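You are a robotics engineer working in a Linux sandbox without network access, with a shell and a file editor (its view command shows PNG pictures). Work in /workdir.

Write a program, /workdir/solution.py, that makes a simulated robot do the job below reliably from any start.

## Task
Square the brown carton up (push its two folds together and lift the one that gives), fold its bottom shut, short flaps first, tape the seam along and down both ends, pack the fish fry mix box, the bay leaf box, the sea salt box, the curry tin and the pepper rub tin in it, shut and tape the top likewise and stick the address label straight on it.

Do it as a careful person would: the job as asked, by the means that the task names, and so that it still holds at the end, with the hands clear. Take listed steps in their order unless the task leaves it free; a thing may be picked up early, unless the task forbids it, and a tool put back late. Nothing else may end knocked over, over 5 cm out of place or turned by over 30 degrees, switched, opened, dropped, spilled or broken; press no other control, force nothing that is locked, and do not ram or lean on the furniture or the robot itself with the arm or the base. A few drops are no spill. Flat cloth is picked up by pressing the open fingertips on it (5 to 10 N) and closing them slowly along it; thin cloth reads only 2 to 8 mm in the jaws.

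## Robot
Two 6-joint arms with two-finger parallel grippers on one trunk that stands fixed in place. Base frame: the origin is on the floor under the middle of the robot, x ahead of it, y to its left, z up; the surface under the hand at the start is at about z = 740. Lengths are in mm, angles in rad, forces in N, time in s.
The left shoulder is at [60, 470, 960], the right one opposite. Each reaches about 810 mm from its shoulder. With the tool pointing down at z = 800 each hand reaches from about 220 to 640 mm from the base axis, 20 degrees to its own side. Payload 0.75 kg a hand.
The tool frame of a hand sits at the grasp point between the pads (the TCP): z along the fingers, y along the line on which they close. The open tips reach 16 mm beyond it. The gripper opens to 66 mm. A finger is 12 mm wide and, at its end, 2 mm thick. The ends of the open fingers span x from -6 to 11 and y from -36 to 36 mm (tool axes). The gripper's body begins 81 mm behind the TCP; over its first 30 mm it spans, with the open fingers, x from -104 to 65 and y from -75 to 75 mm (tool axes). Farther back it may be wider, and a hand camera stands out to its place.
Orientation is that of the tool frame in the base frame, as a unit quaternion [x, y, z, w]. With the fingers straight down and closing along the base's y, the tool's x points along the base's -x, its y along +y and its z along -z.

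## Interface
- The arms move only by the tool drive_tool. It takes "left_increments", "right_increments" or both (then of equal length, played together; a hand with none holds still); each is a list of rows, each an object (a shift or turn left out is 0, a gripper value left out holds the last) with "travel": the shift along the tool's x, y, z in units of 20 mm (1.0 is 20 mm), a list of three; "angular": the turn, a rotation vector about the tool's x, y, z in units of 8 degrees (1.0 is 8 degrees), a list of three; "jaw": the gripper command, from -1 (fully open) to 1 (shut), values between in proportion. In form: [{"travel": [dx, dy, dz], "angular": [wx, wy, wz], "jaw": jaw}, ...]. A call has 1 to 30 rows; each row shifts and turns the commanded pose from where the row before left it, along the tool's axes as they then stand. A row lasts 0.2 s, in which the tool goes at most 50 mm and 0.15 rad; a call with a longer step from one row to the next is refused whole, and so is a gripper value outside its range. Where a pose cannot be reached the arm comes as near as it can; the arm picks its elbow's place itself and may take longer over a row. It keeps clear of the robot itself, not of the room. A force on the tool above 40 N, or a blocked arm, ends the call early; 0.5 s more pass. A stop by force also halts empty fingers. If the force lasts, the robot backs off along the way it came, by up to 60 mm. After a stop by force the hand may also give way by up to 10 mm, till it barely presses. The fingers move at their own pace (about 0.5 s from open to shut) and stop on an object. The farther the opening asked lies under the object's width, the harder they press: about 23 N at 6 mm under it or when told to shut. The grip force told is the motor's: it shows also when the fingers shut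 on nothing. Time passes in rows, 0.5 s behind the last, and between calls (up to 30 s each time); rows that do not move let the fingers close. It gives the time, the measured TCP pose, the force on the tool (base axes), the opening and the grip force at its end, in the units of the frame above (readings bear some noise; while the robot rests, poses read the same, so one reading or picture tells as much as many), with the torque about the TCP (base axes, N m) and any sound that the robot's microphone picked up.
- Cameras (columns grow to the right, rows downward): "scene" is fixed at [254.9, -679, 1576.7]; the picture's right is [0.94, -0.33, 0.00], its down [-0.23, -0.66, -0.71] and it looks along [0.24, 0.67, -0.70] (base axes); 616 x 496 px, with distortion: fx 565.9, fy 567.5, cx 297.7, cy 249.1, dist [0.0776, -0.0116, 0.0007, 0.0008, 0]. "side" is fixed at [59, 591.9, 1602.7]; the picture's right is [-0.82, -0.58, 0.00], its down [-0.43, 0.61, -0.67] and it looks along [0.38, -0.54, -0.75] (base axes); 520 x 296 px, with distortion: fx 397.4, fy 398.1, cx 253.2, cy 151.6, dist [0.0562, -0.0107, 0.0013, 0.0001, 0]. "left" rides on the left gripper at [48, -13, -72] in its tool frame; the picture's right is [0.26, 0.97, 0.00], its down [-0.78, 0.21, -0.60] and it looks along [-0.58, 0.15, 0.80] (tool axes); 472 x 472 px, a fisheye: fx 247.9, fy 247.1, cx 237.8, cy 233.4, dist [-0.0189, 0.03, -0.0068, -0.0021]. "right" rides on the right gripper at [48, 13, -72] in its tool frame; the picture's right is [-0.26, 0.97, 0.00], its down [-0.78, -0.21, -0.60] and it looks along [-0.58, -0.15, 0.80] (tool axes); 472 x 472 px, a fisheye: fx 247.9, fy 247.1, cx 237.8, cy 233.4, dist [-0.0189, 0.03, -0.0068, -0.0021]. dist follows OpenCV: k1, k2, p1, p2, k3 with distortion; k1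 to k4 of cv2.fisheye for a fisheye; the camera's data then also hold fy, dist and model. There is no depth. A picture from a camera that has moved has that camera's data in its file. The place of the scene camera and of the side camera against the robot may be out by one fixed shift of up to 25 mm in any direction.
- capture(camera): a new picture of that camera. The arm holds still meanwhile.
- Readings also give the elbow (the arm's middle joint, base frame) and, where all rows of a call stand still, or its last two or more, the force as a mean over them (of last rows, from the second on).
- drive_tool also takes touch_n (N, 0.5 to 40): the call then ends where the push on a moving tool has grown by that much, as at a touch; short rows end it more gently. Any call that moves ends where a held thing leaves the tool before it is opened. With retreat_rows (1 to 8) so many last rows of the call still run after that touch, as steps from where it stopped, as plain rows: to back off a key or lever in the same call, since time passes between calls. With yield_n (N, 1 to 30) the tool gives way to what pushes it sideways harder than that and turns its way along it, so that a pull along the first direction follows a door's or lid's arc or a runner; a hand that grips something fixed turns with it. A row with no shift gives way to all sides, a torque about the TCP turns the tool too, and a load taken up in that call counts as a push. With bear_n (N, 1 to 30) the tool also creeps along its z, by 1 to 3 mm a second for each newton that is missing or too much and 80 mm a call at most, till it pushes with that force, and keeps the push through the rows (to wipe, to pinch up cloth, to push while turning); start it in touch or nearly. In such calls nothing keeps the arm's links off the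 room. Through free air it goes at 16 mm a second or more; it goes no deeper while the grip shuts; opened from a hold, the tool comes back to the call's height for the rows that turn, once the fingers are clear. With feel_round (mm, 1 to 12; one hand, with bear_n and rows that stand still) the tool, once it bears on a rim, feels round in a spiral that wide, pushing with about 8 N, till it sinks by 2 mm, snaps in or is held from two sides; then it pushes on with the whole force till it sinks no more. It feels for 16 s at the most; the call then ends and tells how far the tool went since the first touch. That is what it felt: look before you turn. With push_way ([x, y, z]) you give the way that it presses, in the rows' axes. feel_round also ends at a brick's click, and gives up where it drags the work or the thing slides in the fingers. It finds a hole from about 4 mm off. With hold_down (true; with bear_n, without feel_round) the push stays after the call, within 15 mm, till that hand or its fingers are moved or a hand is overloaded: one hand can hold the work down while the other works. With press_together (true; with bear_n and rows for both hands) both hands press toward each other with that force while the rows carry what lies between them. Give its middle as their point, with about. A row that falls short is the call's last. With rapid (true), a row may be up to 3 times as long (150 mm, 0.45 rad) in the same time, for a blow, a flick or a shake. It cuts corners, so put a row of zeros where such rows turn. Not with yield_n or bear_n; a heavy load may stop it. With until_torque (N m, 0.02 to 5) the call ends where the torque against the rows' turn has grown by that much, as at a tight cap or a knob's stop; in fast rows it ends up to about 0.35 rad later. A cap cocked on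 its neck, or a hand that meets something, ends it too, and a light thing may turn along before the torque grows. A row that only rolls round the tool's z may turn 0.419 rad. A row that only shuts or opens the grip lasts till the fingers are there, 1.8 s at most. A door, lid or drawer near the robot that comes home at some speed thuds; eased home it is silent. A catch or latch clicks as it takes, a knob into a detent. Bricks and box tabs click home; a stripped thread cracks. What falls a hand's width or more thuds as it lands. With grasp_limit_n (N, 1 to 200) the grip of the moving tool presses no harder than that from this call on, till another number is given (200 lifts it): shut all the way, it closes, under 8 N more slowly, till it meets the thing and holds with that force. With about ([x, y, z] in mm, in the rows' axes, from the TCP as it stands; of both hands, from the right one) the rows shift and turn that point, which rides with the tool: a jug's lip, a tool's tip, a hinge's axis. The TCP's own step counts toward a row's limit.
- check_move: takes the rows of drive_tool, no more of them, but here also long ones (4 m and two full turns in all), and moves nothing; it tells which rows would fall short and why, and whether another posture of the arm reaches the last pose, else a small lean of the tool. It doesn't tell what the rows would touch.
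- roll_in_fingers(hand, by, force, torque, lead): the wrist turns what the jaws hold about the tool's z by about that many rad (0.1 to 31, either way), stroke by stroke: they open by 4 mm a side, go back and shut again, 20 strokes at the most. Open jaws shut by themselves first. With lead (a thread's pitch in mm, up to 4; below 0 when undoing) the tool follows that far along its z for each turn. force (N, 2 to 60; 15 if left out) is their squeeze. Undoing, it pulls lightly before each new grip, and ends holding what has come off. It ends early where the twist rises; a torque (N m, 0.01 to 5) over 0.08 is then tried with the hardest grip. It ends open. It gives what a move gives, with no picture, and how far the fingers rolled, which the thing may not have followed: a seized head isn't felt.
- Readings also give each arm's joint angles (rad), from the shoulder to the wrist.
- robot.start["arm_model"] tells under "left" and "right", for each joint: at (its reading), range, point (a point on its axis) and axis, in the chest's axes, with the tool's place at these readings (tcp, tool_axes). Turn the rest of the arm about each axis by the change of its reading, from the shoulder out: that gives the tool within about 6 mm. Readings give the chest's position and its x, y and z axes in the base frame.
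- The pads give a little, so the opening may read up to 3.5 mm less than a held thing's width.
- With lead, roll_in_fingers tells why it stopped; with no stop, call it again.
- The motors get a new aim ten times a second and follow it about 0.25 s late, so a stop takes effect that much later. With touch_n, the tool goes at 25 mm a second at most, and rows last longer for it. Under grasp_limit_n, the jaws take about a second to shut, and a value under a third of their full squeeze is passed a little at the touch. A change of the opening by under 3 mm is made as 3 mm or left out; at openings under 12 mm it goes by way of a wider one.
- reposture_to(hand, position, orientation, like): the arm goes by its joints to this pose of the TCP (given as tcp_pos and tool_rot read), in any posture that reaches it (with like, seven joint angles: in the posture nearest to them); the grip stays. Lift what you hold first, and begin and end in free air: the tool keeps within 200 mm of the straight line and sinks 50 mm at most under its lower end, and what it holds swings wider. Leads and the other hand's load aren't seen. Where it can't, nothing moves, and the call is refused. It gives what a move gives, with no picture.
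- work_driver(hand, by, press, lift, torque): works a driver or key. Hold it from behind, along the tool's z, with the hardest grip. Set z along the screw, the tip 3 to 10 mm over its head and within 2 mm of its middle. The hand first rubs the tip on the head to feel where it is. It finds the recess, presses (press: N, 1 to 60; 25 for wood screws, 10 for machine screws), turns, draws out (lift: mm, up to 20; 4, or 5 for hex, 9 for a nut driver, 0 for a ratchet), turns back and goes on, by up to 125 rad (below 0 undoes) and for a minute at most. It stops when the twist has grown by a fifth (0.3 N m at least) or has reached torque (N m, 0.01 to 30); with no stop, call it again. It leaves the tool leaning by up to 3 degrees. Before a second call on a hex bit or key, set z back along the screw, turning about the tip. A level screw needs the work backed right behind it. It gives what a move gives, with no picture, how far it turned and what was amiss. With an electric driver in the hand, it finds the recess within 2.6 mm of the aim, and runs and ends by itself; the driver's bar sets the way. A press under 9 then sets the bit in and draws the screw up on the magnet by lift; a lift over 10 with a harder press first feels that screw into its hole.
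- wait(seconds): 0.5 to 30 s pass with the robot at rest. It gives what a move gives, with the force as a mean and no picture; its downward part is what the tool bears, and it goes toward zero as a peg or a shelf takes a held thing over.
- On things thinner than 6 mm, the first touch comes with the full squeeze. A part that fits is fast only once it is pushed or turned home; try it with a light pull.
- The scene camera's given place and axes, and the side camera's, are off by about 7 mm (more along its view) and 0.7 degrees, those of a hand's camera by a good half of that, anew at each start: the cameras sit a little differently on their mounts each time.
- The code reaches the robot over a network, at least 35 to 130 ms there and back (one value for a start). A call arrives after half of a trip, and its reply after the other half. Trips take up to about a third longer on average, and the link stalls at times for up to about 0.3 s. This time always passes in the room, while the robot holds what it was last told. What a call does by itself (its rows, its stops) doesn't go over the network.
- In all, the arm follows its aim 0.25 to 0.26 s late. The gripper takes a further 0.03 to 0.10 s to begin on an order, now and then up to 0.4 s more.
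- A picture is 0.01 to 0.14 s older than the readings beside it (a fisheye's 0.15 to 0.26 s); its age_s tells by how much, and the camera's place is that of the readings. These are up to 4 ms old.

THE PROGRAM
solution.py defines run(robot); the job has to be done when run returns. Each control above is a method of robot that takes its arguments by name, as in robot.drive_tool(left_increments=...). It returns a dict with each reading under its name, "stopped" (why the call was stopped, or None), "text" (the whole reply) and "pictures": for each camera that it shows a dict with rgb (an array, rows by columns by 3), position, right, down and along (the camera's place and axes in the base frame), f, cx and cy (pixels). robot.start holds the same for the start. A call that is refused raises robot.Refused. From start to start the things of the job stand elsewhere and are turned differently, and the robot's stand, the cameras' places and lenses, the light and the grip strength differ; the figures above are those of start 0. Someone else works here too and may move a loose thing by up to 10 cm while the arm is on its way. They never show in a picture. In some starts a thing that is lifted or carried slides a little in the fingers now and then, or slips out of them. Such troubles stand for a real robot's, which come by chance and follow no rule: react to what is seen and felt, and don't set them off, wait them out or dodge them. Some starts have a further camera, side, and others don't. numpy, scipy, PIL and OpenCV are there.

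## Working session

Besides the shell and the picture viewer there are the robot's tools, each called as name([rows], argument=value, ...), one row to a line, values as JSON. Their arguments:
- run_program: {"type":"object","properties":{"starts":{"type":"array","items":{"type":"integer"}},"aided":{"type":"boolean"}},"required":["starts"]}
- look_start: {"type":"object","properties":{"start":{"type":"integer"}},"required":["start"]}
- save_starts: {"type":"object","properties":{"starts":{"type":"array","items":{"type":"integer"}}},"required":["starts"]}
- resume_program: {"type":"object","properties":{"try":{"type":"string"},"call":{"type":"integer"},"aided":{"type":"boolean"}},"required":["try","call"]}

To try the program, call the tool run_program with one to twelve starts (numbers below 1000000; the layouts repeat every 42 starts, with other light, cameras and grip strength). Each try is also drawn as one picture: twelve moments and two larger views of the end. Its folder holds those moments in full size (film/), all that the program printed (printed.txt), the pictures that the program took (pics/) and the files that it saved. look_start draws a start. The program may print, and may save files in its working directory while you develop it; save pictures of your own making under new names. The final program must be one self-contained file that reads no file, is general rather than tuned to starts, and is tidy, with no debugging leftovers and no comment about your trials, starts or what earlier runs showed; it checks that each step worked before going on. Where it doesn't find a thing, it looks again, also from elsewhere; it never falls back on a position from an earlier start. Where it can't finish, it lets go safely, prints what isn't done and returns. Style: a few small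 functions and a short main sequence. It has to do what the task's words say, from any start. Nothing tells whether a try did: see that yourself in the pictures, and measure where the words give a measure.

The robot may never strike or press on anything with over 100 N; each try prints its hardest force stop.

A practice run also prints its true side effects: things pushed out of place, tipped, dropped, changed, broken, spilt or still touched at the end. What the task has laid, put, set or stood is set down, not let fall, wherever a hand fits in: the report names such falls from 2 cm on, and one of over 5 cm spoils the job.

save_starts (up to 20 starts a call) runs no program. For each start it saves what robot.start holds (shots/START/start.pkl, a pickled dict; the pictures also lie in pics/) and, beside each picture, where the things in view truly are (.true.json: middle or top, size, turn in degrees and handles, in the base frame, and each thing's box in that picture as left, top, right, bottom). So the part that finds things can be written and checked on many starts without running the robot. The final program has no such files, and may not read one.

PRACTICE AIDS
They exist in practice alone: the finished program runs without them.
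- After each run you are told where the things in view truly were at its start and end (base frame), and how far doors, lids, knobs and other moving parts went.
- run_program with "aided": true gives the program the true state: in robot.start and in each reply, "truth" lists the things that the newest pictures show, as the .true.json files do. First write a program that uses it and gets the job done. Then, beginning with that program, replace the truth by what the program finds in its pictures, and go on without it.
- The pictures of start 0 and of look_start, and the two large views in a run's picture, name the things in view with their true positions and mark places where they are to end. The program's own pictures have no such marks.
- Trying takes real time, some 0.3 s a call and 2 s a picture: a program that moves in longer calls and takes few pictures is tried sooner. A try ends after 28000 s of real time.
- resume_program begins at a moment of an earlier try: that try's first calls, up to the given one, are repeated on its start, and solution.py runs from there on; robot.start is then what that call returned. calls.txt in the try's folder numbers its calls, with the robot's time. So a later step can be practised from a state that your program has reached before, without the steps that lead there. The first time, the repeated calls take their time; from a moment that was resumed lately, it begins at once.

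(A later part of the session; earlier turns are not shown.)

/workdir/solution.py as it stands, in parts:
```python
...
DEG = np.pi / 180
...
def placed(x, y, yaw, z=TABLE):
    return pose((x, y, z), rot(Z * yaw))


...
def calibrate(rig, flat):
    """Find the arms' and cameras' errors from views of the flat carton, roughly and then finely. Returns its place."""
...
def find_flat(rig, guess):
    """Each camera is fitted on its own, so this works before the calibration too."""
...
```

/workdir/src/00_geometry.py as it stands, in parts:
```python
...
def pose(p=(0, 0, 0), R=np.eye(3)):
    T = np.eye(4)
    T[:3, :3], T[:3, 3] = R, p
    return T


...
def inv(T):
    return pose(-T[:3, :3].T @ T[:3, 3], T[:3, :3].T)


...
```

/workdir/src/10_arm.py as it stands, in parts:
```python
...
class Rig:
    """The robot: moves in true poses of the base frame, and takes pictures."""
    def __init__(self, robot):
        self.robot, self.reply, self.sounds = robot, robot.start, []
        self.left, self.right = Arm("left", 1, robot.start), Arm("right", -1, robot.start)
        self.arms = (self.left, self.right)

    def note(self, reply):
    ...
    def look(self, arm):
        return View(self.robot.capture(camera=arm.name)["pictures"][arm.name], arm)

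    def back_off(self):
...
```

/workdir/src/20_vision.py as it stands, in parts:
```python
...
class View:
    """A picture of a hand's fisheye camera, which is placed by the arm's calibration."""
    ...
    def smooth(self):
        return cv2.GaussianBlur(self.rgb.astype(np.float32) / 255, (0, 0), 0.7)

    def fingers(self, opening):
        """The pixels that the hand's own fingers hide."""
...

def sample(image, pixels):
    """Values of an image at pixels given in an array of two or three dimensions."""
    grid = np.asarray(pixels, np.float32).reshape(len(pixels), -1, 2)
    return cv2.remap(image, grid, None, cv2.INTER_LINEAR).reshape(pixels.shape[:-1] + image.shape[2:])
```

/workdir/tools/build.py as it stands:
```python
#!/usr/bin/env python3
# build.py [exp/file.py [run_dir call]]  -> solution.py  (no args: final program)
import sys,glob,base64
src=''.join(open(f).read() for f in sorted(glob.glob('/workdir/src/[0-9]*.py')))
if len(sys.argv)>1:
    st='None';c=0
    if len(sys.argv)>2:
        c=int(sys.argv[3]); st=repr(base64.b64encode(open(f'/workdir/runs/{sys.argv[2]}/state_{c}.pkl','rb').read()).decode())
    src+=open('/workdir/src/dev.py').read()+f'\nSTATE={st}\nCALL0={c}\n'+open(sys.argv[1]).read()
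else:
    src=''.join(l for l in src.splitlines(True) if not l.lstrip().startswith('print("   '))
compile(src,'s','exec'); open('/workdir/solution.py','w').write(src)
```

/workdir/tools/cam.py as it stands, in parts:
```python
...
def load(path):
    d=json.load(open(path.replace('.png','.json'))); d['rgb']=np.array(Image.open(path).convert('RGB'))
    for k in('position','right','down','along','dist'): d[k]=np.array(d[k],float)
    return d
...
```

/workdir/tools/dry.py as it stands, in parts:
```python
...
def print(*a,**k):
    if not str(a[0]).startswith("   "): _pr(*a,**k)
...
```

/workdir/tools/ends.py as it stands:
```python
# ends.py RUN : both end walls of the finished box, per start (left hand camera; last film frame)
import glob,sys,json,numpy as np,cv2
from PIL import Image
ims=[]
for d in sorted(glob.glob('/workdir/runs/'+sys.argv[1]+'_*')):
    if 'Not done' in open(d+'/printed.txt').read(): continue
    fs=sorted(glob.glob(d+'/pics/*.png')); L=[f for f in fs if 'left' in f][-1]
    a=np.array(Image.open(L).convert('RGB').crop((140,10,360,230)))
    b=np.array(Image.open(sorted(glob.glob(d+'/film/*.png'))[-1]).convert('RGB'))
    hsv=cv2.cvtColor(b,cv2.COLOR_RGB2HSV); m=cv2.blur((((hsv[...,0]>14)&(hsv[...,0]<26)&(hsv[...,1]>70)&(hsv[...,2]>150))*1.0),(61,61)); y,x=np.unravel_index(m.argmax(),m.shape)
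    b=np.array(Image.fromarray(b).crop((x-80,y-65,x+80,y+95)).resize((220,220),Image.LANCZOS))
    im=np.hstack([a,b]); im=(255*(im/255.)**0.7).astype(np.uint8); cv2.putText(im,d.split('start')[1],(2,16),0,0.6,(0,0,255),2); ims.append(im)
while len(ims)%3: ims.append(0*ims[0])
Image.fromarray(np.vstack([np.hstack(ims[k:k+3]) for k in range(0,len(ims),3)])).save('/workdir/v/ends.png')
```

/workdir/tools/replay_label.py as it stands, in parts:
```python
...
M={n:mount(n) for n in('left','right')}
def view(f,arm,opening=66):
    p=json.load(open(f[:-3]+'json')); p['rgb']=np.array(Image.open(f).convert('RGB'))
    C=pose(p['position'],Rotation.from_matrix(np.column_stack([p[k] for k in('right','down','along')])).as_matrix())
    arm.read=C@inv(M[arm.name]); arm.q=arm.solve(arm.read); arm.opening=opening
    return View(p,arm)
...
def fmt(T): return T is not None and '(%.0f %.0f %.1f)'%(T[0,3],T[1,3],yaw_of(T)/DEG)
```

View /workdir/v/a.png

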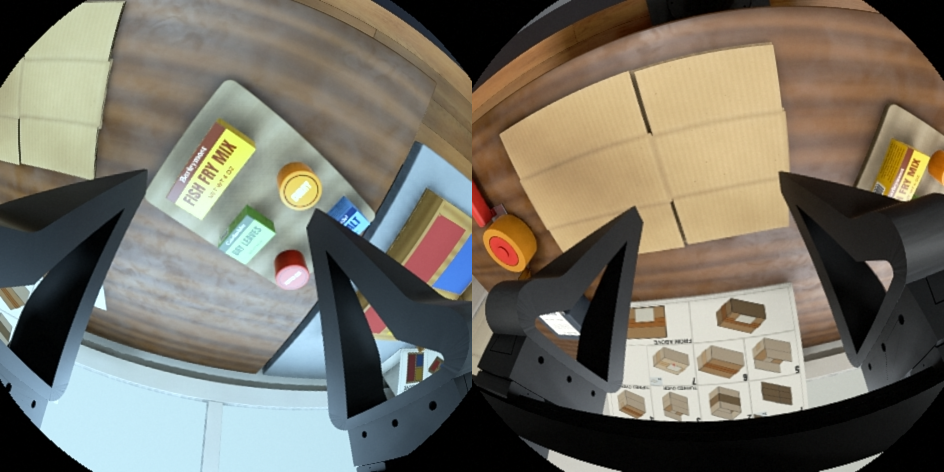

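```bash
cd /workdir && cat > /tmp/d.py <<'E'
exec(open('/workdir/tools/replay_label.py').read())
rig=Rig(SimpleNamespace(start=st))
def cast(v):
    f=v.smooth()[cv2.erode(v.fingers(66).astype(np.uint8),np.ones((15,15)))>0]
    f=f[(f[:,1]>0.1)&(f[:,1]<0.6)]
    return np.median(f/f[:,1:2],axis=0),len(f)
seen={}
fs=sorted(glob.glob('runs/*_start*/pics/000_left.png')+glob.glob('runs/*_start*/pics/000_right.png')+glob.glob('shots/*/pics/000_left.png')+glob.glob('shots/*/pics/000_right.png'))
for f in fs:
    m=re.search(r'(\d+)/pics/000_(\w+)',f); k=(int(m[1]),m[2])
    if k in seen: continue
    p=json.load(open(f[:-3]+'json')); p['rgb']=np.array(Image.open(f).convert('RGB'))
    a=getattr(rig,m[2]); C=pose(p['position'],Rotation.from_matrix(np.column_stack([p[k_] for k_ in('right','down','along')])).as_matrix())
    a.read=C@inv(M[a.name]); c,n=cast(View(p,a)); seen[k]=(c[0],c[2],c[2]/c[0],n)
A=np.array(list(seen.values())); K=list(seen); np.set_printoptions(suppress=True)
print(len(A)); print(np.percentile(A,[0,1,5,50,95,99,100],axis=0).round(3))
for j in(0,1,2):
    o=np.argsort(A[:,j]); print(j,[(K[i],A[i].round(2).tolist()) for i in list(o[:5])+list(o[-5:])])
E
timeout 100 python3 /tmp/d.py; ls -d runs/*_start49 runs/*_start105 runs/*_start240 runs/*_start8 runs/*_start369
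```

```text
290
[[    0.844     0.784     0.64  25330.   ]
 [    0.961     0.808     0.666 25871.2  ]
 [    0.993     0.843     0.718 28661.2  ]
 [    1.081     0.94      0.87  35882.5  ]
 [    1.189     1.03      1.024 40968.35 ]
 [    1.226     1.05      1.064 42467.05 ]
 [    1.251     1.107     1.312 43349.   ]]
0 [((475, 'left'), [0.84, 1.11, 1.31, 37331.0]), ((29, 'right'), [0.96, 1.04, 1.08, 33444.0]), ((105, 'right'), [0.96, 0.97, 1.01, 34552.0]), ((250, 'left'), [0.96, 1.04, 1.08, 33177.0]), ((49, 'left'), [0.97, 1.01, 1.04, 36152.0]), ((326, 'right'), [1.22, 0.87, 0.71, 37900.0]), ((89, 'right'), [1.22, 0.78, 0.64, 31586.0]), ((291, 'right'), [1.23, 0.81, 0.66, 33648.0]), ((0, 'right'), [1.24, 0.84, 0.67, 34564.0]), ((21, 'right'), [1.25, 0.83, 0.67, 34745.0])]
1 [((89, 'right'), [1.22, 0.78, 0.64, 31586.0]), ((113, 'right'), [1.14, 0.8, 0.7, 40528.0]), ((71, 'right'), [1.21, 0.8, 0.66, 33467.0]), ((10, 'right'), [1.16, 0.81, 0.7, 26008.0]), ((291, 'right'), [1.23, 0.81, 0.66, 33648.0]), ((296, 'left'), [1.04, 1.04, 1.01, 38347.0]), ((452, 'left'), [1.0, 1.05, 1.05, 31086.0]), ((38, 'left'), [1.02, 1.06, 1.03, 36211.0]), ((28, 'left'), [1.02, 1.07, 1.04, 39126.0]), ((475, 'left'), [0.84, 1.11, 1.31, 37331.0])]
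2 [((89, 'right'), [1.22, 0.78, 0.64, 31586.0]), ((291, 'right'), [1.23, 0.81, 0.66, 33648.0]), ((71, 'right'), [1.21, 0.8, 0.66, 33467.0]), ((21, 'right'), [1.25, 0.83, 0.67, 34745.0]), ((0, 'right'), [1.24, 0.84, 0.67, 34564.0]), ((452, 'left'), [1.0, 1.05, 1.05, 31086.0]), ((440, 'left'), [0.97, 1.03, 1.06, 39068.0]), ((29, 'right'), [0.96, 1.04, 1.08, 33444.0]), ((250, 'left'), [0.96, 1.04, 1.08, 33177.0]), ((475, 'left'), [0.84, 1.11, 1.31, 37331.0])]
runs/098_start105
runs/099_start105
runs/102_start105
runs/102_start49
runs/103_start105
runs/104_start105
runs/106_start240
runs/120_start369
ls: cannot access 'runs/*_start8': No such file or directory
```

```bash
cd /workdir && python3 - <<'E'
p='src/10_arm.py'; s=open(p).read()
a='''        self.arms = (self.left, self.right)
'''
assert s.count(a)==1
s=s.replace(a,a+'''        self.gains = {arm: colour_gains(View(robot.start["pictures"][arm.name], arm)) for arm in self.arms}
''')
a='''        return View(self.robot.capture(camera=arm.name)["pictures"][arm.name], arm)
'''
assert a in s
s=s.replace(a,'''        picture = self.robot.capture(camera=arm.name)["pictures"][arm.name]
        return View({**picture, "rgb": np.clip(picture["rgb"] * self.gains[arm], 0, 255).astype(np.uint8)}, arm)
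''')
open(p,'w').write(s)
p='src/20_vision.py'; s=open(p).read()
a='''def sample(image, pixels):'''
s=s.replace(a,'''def colour_gains(view):
    """Factors that take a strong blue cast off a camera's pictures, judged by the grey of the hand's own fingers."""
    fingers = view.smooth()[cv2.erode(view.fingers(66).astype(np.uint8), np.ones((15, 15))) > 0]
    fingers = fingers[(fingers[:, 1] > 0.1) & (fingers[:, 1] < 0.6)]
    cast = np.median(fingers / fingers[:, 1:2], axis=0) if len(fingers) > 1000 else np.ones(3)
    return 1 / cast if cast[2] > 1.12 * cast[0] else np.ones(3)


'''+a)
open(p,'w').write(s)
E
python3 tools/build.py; diff final_139.py solution.py
cat > /tmp/e.py <<'E'
exec(open('/workdir/tools/replay_label.py').read())
for k in range(42):
    try: s=pickle.load(open('/workdir/shots/%d/start.pkl'%k,'rb'))
    except FileNotFoundError: continue
    g=Rig(SimpleNamespace(start=s)).gains
    assert all((x==1).all() for x in g.values()),k
print('no change on saved starts')
d='/workdir/runs/139_start475'
rig=Rig(SimpleNamespace(start=st)); Q={a.name:sorted(glob.glob(d+'/pics/*_%s.png'%a.name)) for a in rig.arms}
rig.gains={a:colour_gains(view(Q[a.name].pop(0),a)) for a in rig.arms}; print(list(rig.gains.values()))
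def capture(camera):
    f=Q[camera].pop(0); view(f,getattr(rig,camera)); p=json.load(open(f[:-3]+'json')); p['rgb']=np.array(Image.open(f).convert('RGB')); return {'pictures':{camera:p}}
rig.robot.capture=capture; rig.swing=lambda *a,**k:None; rig.rest=lambda:None
flat=find_flat(rig,placed(400,-100,-90*DEG)); print(fmt(flat))
_agree=agree
def agree(rig,views,sights,flat,least):
    print([(a.name[0],bool(s)) for (a,v),s in zip(views,sights)],least)
    return _agree(rig,views,sights,flat,least)
print(fmt(calibrate(rig,flat)))
E
timeout 100 python3 /tmp/e.py; for d in runs/139_start* ; do stat -c '%y %n' $d/film.png; done | cut -c12-19,36-; for r in 137 136 135 134 133; do for d in runs/${r}_start*; do stat -c '%y %n' $d/film.png; done; done 2>/dev/null| cut -c12-19,36-
```

```text
237a238
>         self.gains = {arm: colour_gains(View(robot.start["pictures"][arm.name], arm)) for arm in self.arms}
334c335,336
<         return View(self.robot.capture(camera=arm.name)["pictures"][arm.name], arm)
---
>         picture = self.robot.capture(camera=arm.name)["pictures"][arm.name]
>         return View({**picture, "rgb": np.clip(picture["rgb"] * self.gains[arm], 0, 255).astype(np.uint8)}, arm)
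411a414,421
> 
> 
> def colour_gains(view):
>     """Factors that take a strong blue cast off a camera's pictures, judged by the grey of the hand's own fingers."""
>     fingers = view.smooth()[cv2.erode(view.fingers(66).astype(np.uint8), np.ones((15, 15))) > 0]
>     fingers = fingers[(fingers[:, 1] > 0.1) & (fingers[:, 1] < 0.6)]
>     cast = np.median(fingers / fingers[:, 1:2], axis=0) if len(fingers) > 1000 else np.ones(3)
>     return 1 / cast if cast[2] > 1.12 * cast[0] else np.ones(3)
no change on saved starts
[array([1.1848584, 1.       , 0.9033733], dtype=float32), array([1., 1., 1.])]
(384 -169 -92.3)
[('l', True), ('r', True), ('l', True), ('r', True), ('l', True), ('r', True), ('l', True), ('r', True), ('l', True), ('r', True), ('l', True), ('r', True), ('r', True), ('l', True), ('r', True), ('l', True), ('r', True)] 3
[('l', True), ('r', True), ('l', True), ('r', True), ('l', True), ('r', True), ('l', True), ('r', True), ('l', True), ('r', True), ('l', True), ('r', True), ('r', True), ('l', True), ('r', True), ('l', True), ('r', True)] 5
(401 -180 -89.8)
00:00:00 runs/139_start463/film.png
00:00:00 runs/139_start466/film.png
00:00:00 runs/139_start469/film.png
00:00:00 runs/139_start471/film.png
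00:00:00 runs/139_start475/film.png
00:00:00 runs/139_start481/film.png
00:00:00 runs/139_start487/film.png
00:00:00 runs/139_start489/film.png
00:00:00 runs/139_start497/film.png
00:00:00 runs/139_start502/film.png
00:00:00 runs/137_start378/film.png
00:00:00 runs/136_start378/film.png
00:00:00 runs/135_start355/film.png
00:00:00 runs/134_start355/film.png
00:00:00 runs/133_start378/film.png
```

run_program(starts=[475], aided=false)

```text
start 475: the program ran to its end; ended at 1094 s after 768 calls; force stops 0; side effects: none; picture: runs/140_start475/film.png
truly, at the start (base frame, mm): brown carton middle [395.0, -95.0, 742.0], turned -90.0 degrees; fish fry mix box middle [457.0, 200.0, 772.0], turned 161.0 degrees; brown carton inside top [350.0, -95.0, 828.0], turned -90.0 degrees; bay leaf box middle [540.0, 274.0, 767.0], turned 161.0 degrees; sea salt box middle [479.0, 401.0, 769.0], turned 161.0 degrees; curry tin middle [443.0, 313.0, 772.0], turned 158.0 degrees; pepper rub tin middle [577.0, 362.0, 772.0], turned 158.0 degrees; address label middle [639.0, -480.0, 815.0], turned -90.0 degrees; brown carton left bottom flap middle [305.0, -60.0, 749.0], turned to 0.0 degrees (shut 90.0, open 0.0); brown carton left wall middle [395.0, -60.0, 749.0], turned to 2.0 degrees (shut 90.0, open 0.0); brown carton front bottom flap middle [301.0, -95.0, 742.0], turned to 0.0 degrees (shut 90.0, open 0.0); brown carton left top flap middle [485.0, -60.0, 749.0], turned to 0.0 degrees (shut 90.0, open 0.0); seasoning board middle [492.0, 288.0, 746.0], turned 158.0 degrees; brown carton front top flap middle [489.0, -95.0, 742.0], turned to 0.0 degrees (shut 90.0, open 0.0); brown carton back bottom flap middle [301.0, -265.0, 752.0],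 turned to 0.0 degrees (shut 90.0, open 0.0); brown carton back wall middle [395.0, -265.0, 752.0], turned to 178.0 degrees (shut 90.0, open 0.0)
truly, at the end (base frame, mm): brown carton middle [448.0, -35.0, 792.0], turned -41.0 degrees; fish fry mix box middle [410.0, -160.0, 767.0], turned 138.0 degrees; brown carton inside top [391.0, -100.0, 748.0], turned -41.0 degrees; bay leaf box middle [377.0, -25.0, 762.0], turned 137.0 degrees; sea salt box middle [327.0, -79.0, 765.0], turned 141.0 degrees; curry tin middle [429.0, -74.0, 765.0], turned -122.0 degrees; pepper rub tin middle [482.0, -118.0, 767.0], turned -176.0 degrees; address label middle [359.0, -132.0, 845.0], turned 50.0 degrees; brown carton left top flap middle [332.0, -49.0, 839.0], turned to 89.9 degrees (shut 90.0, open 0.0); brown carton left wall middle [300.0, -21.0, 792.0], turned to 89.7 degrees (shut 90.0, open 0.0); brown carton front top flap middle [420.0, -68.0, 843.0], turned to 90.2 degrees (shut 90.0, open 0.0); brown carton back top flap middle [363.0, -134.0, 843.0], turned to 89.9 degrees (shut 90.0, open 0.0); brown carton back wall middle [334.0, -166.0, 792.0], turned to 90.3 degrees (shut 90.0, open 0.0); brown carton right top flap middle [450.0, -153.0, 839.0], turned to 89.9 degrees (shut 90.0, open 0.0); brown carton left bottom flap middle [332.0, -49.0, 745.0], turned to 89.7 degrees (shut 90.0, open 0.0); brown carton right wall middle [483.0, -181.0, 792.0], turned to 89.7 degrees (shut 90.0, open 0.0)
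truly, parts that move: brown carton left bottom flap turns from 90 (shut) to 0 (open) degrees: 0 at the start, 0 to 90 on the way, 89.7 at the end; brown carton left wall turns from 90 (shut) to 0 (open) degrees: 2 at the start, 2 to 135 on the way, 89.7 at the end; brown carton front bottom flap turns from 90 (shut) to 0 (open) degrees: 0 at the start, 0 to 90.3 on the way, 90 at the end; brown carton left top flap turns from 90 (shut) to 0 (open) degrees: 0 at the start, -0.6 to 90 on the way, 89.9 at the end; brown carton front top flap turns from 90 (shut) to 0 (open) degrees: 0 at the start, -4.5 to 90.3 on the way, 90.2 at the end; brown carton back bottom flap turns from 90 (shut) to 0 (open) degrees: 0 at the start, 0 to 90.3 on the way, 90 at the end; brown carton back wall turns from 90 (shut) to 0 (open) degrees: 178 at the start, 45 to 178 on the way, 90.3 at the end; brown carton back top flap turns from 90 (shut) to 0 (open) degrees: 0 at the start, -0.3 to 90.3 on the way, 89.9 at the end
Trouble in packing item 1: stopped in row 7 (left hand): the held thing left the tool; the commanded pose is now the measured one
Trouble in packing item 5: the sea salt box is not where it was seen
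Trouble in packing item 5: stopped in row 7 (left hand): the held thing left the tool; the commanded pose is now the measured one
The carton is packed, taped and labelled.
```

```bash
cd /workdir; cp solution.py final_140.py; cmp solution.py runs/140_start475/solution.py && echo same; grep -n "print(\|open(\|truth" solution.py; (python3 tools/ends.py 140 & python3 tools/bottoms.py 140 & wait) 2>&1 | tail -3
```

```text
same
883:def crack_open(rig, line, clear):
1566:    push = crack_open(rig, line, job.flat)
1629:            print(f"Trouble in {name}: {trouble}")
1638:            print("Not done:", ", ".join(name for name, _ in STEPS[k:]))
1640:    print("The carton is packed, taped and labelled.")
```

View /workdir/runs/140_start475/film.png

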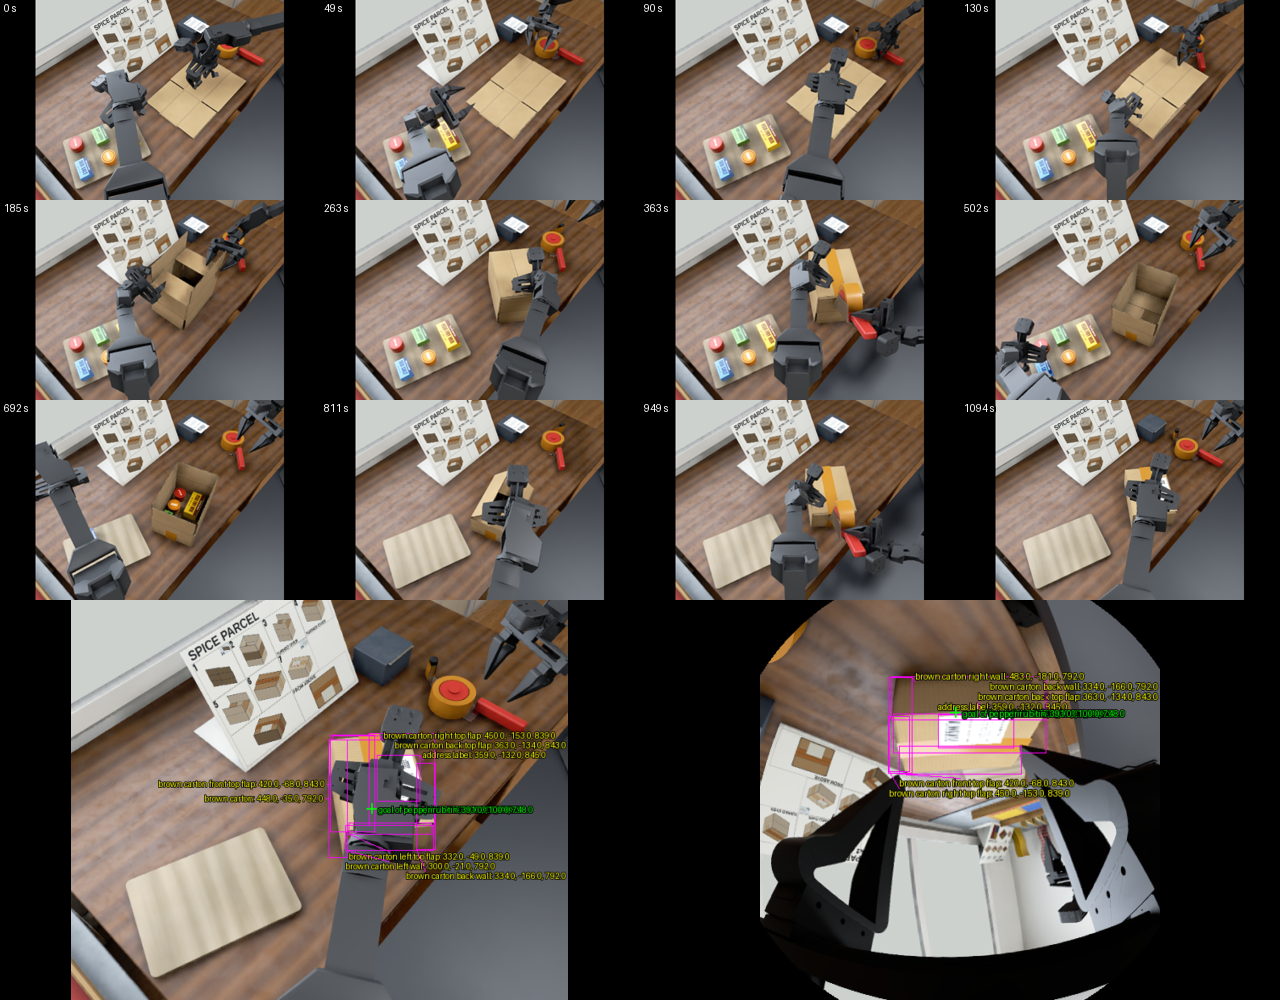

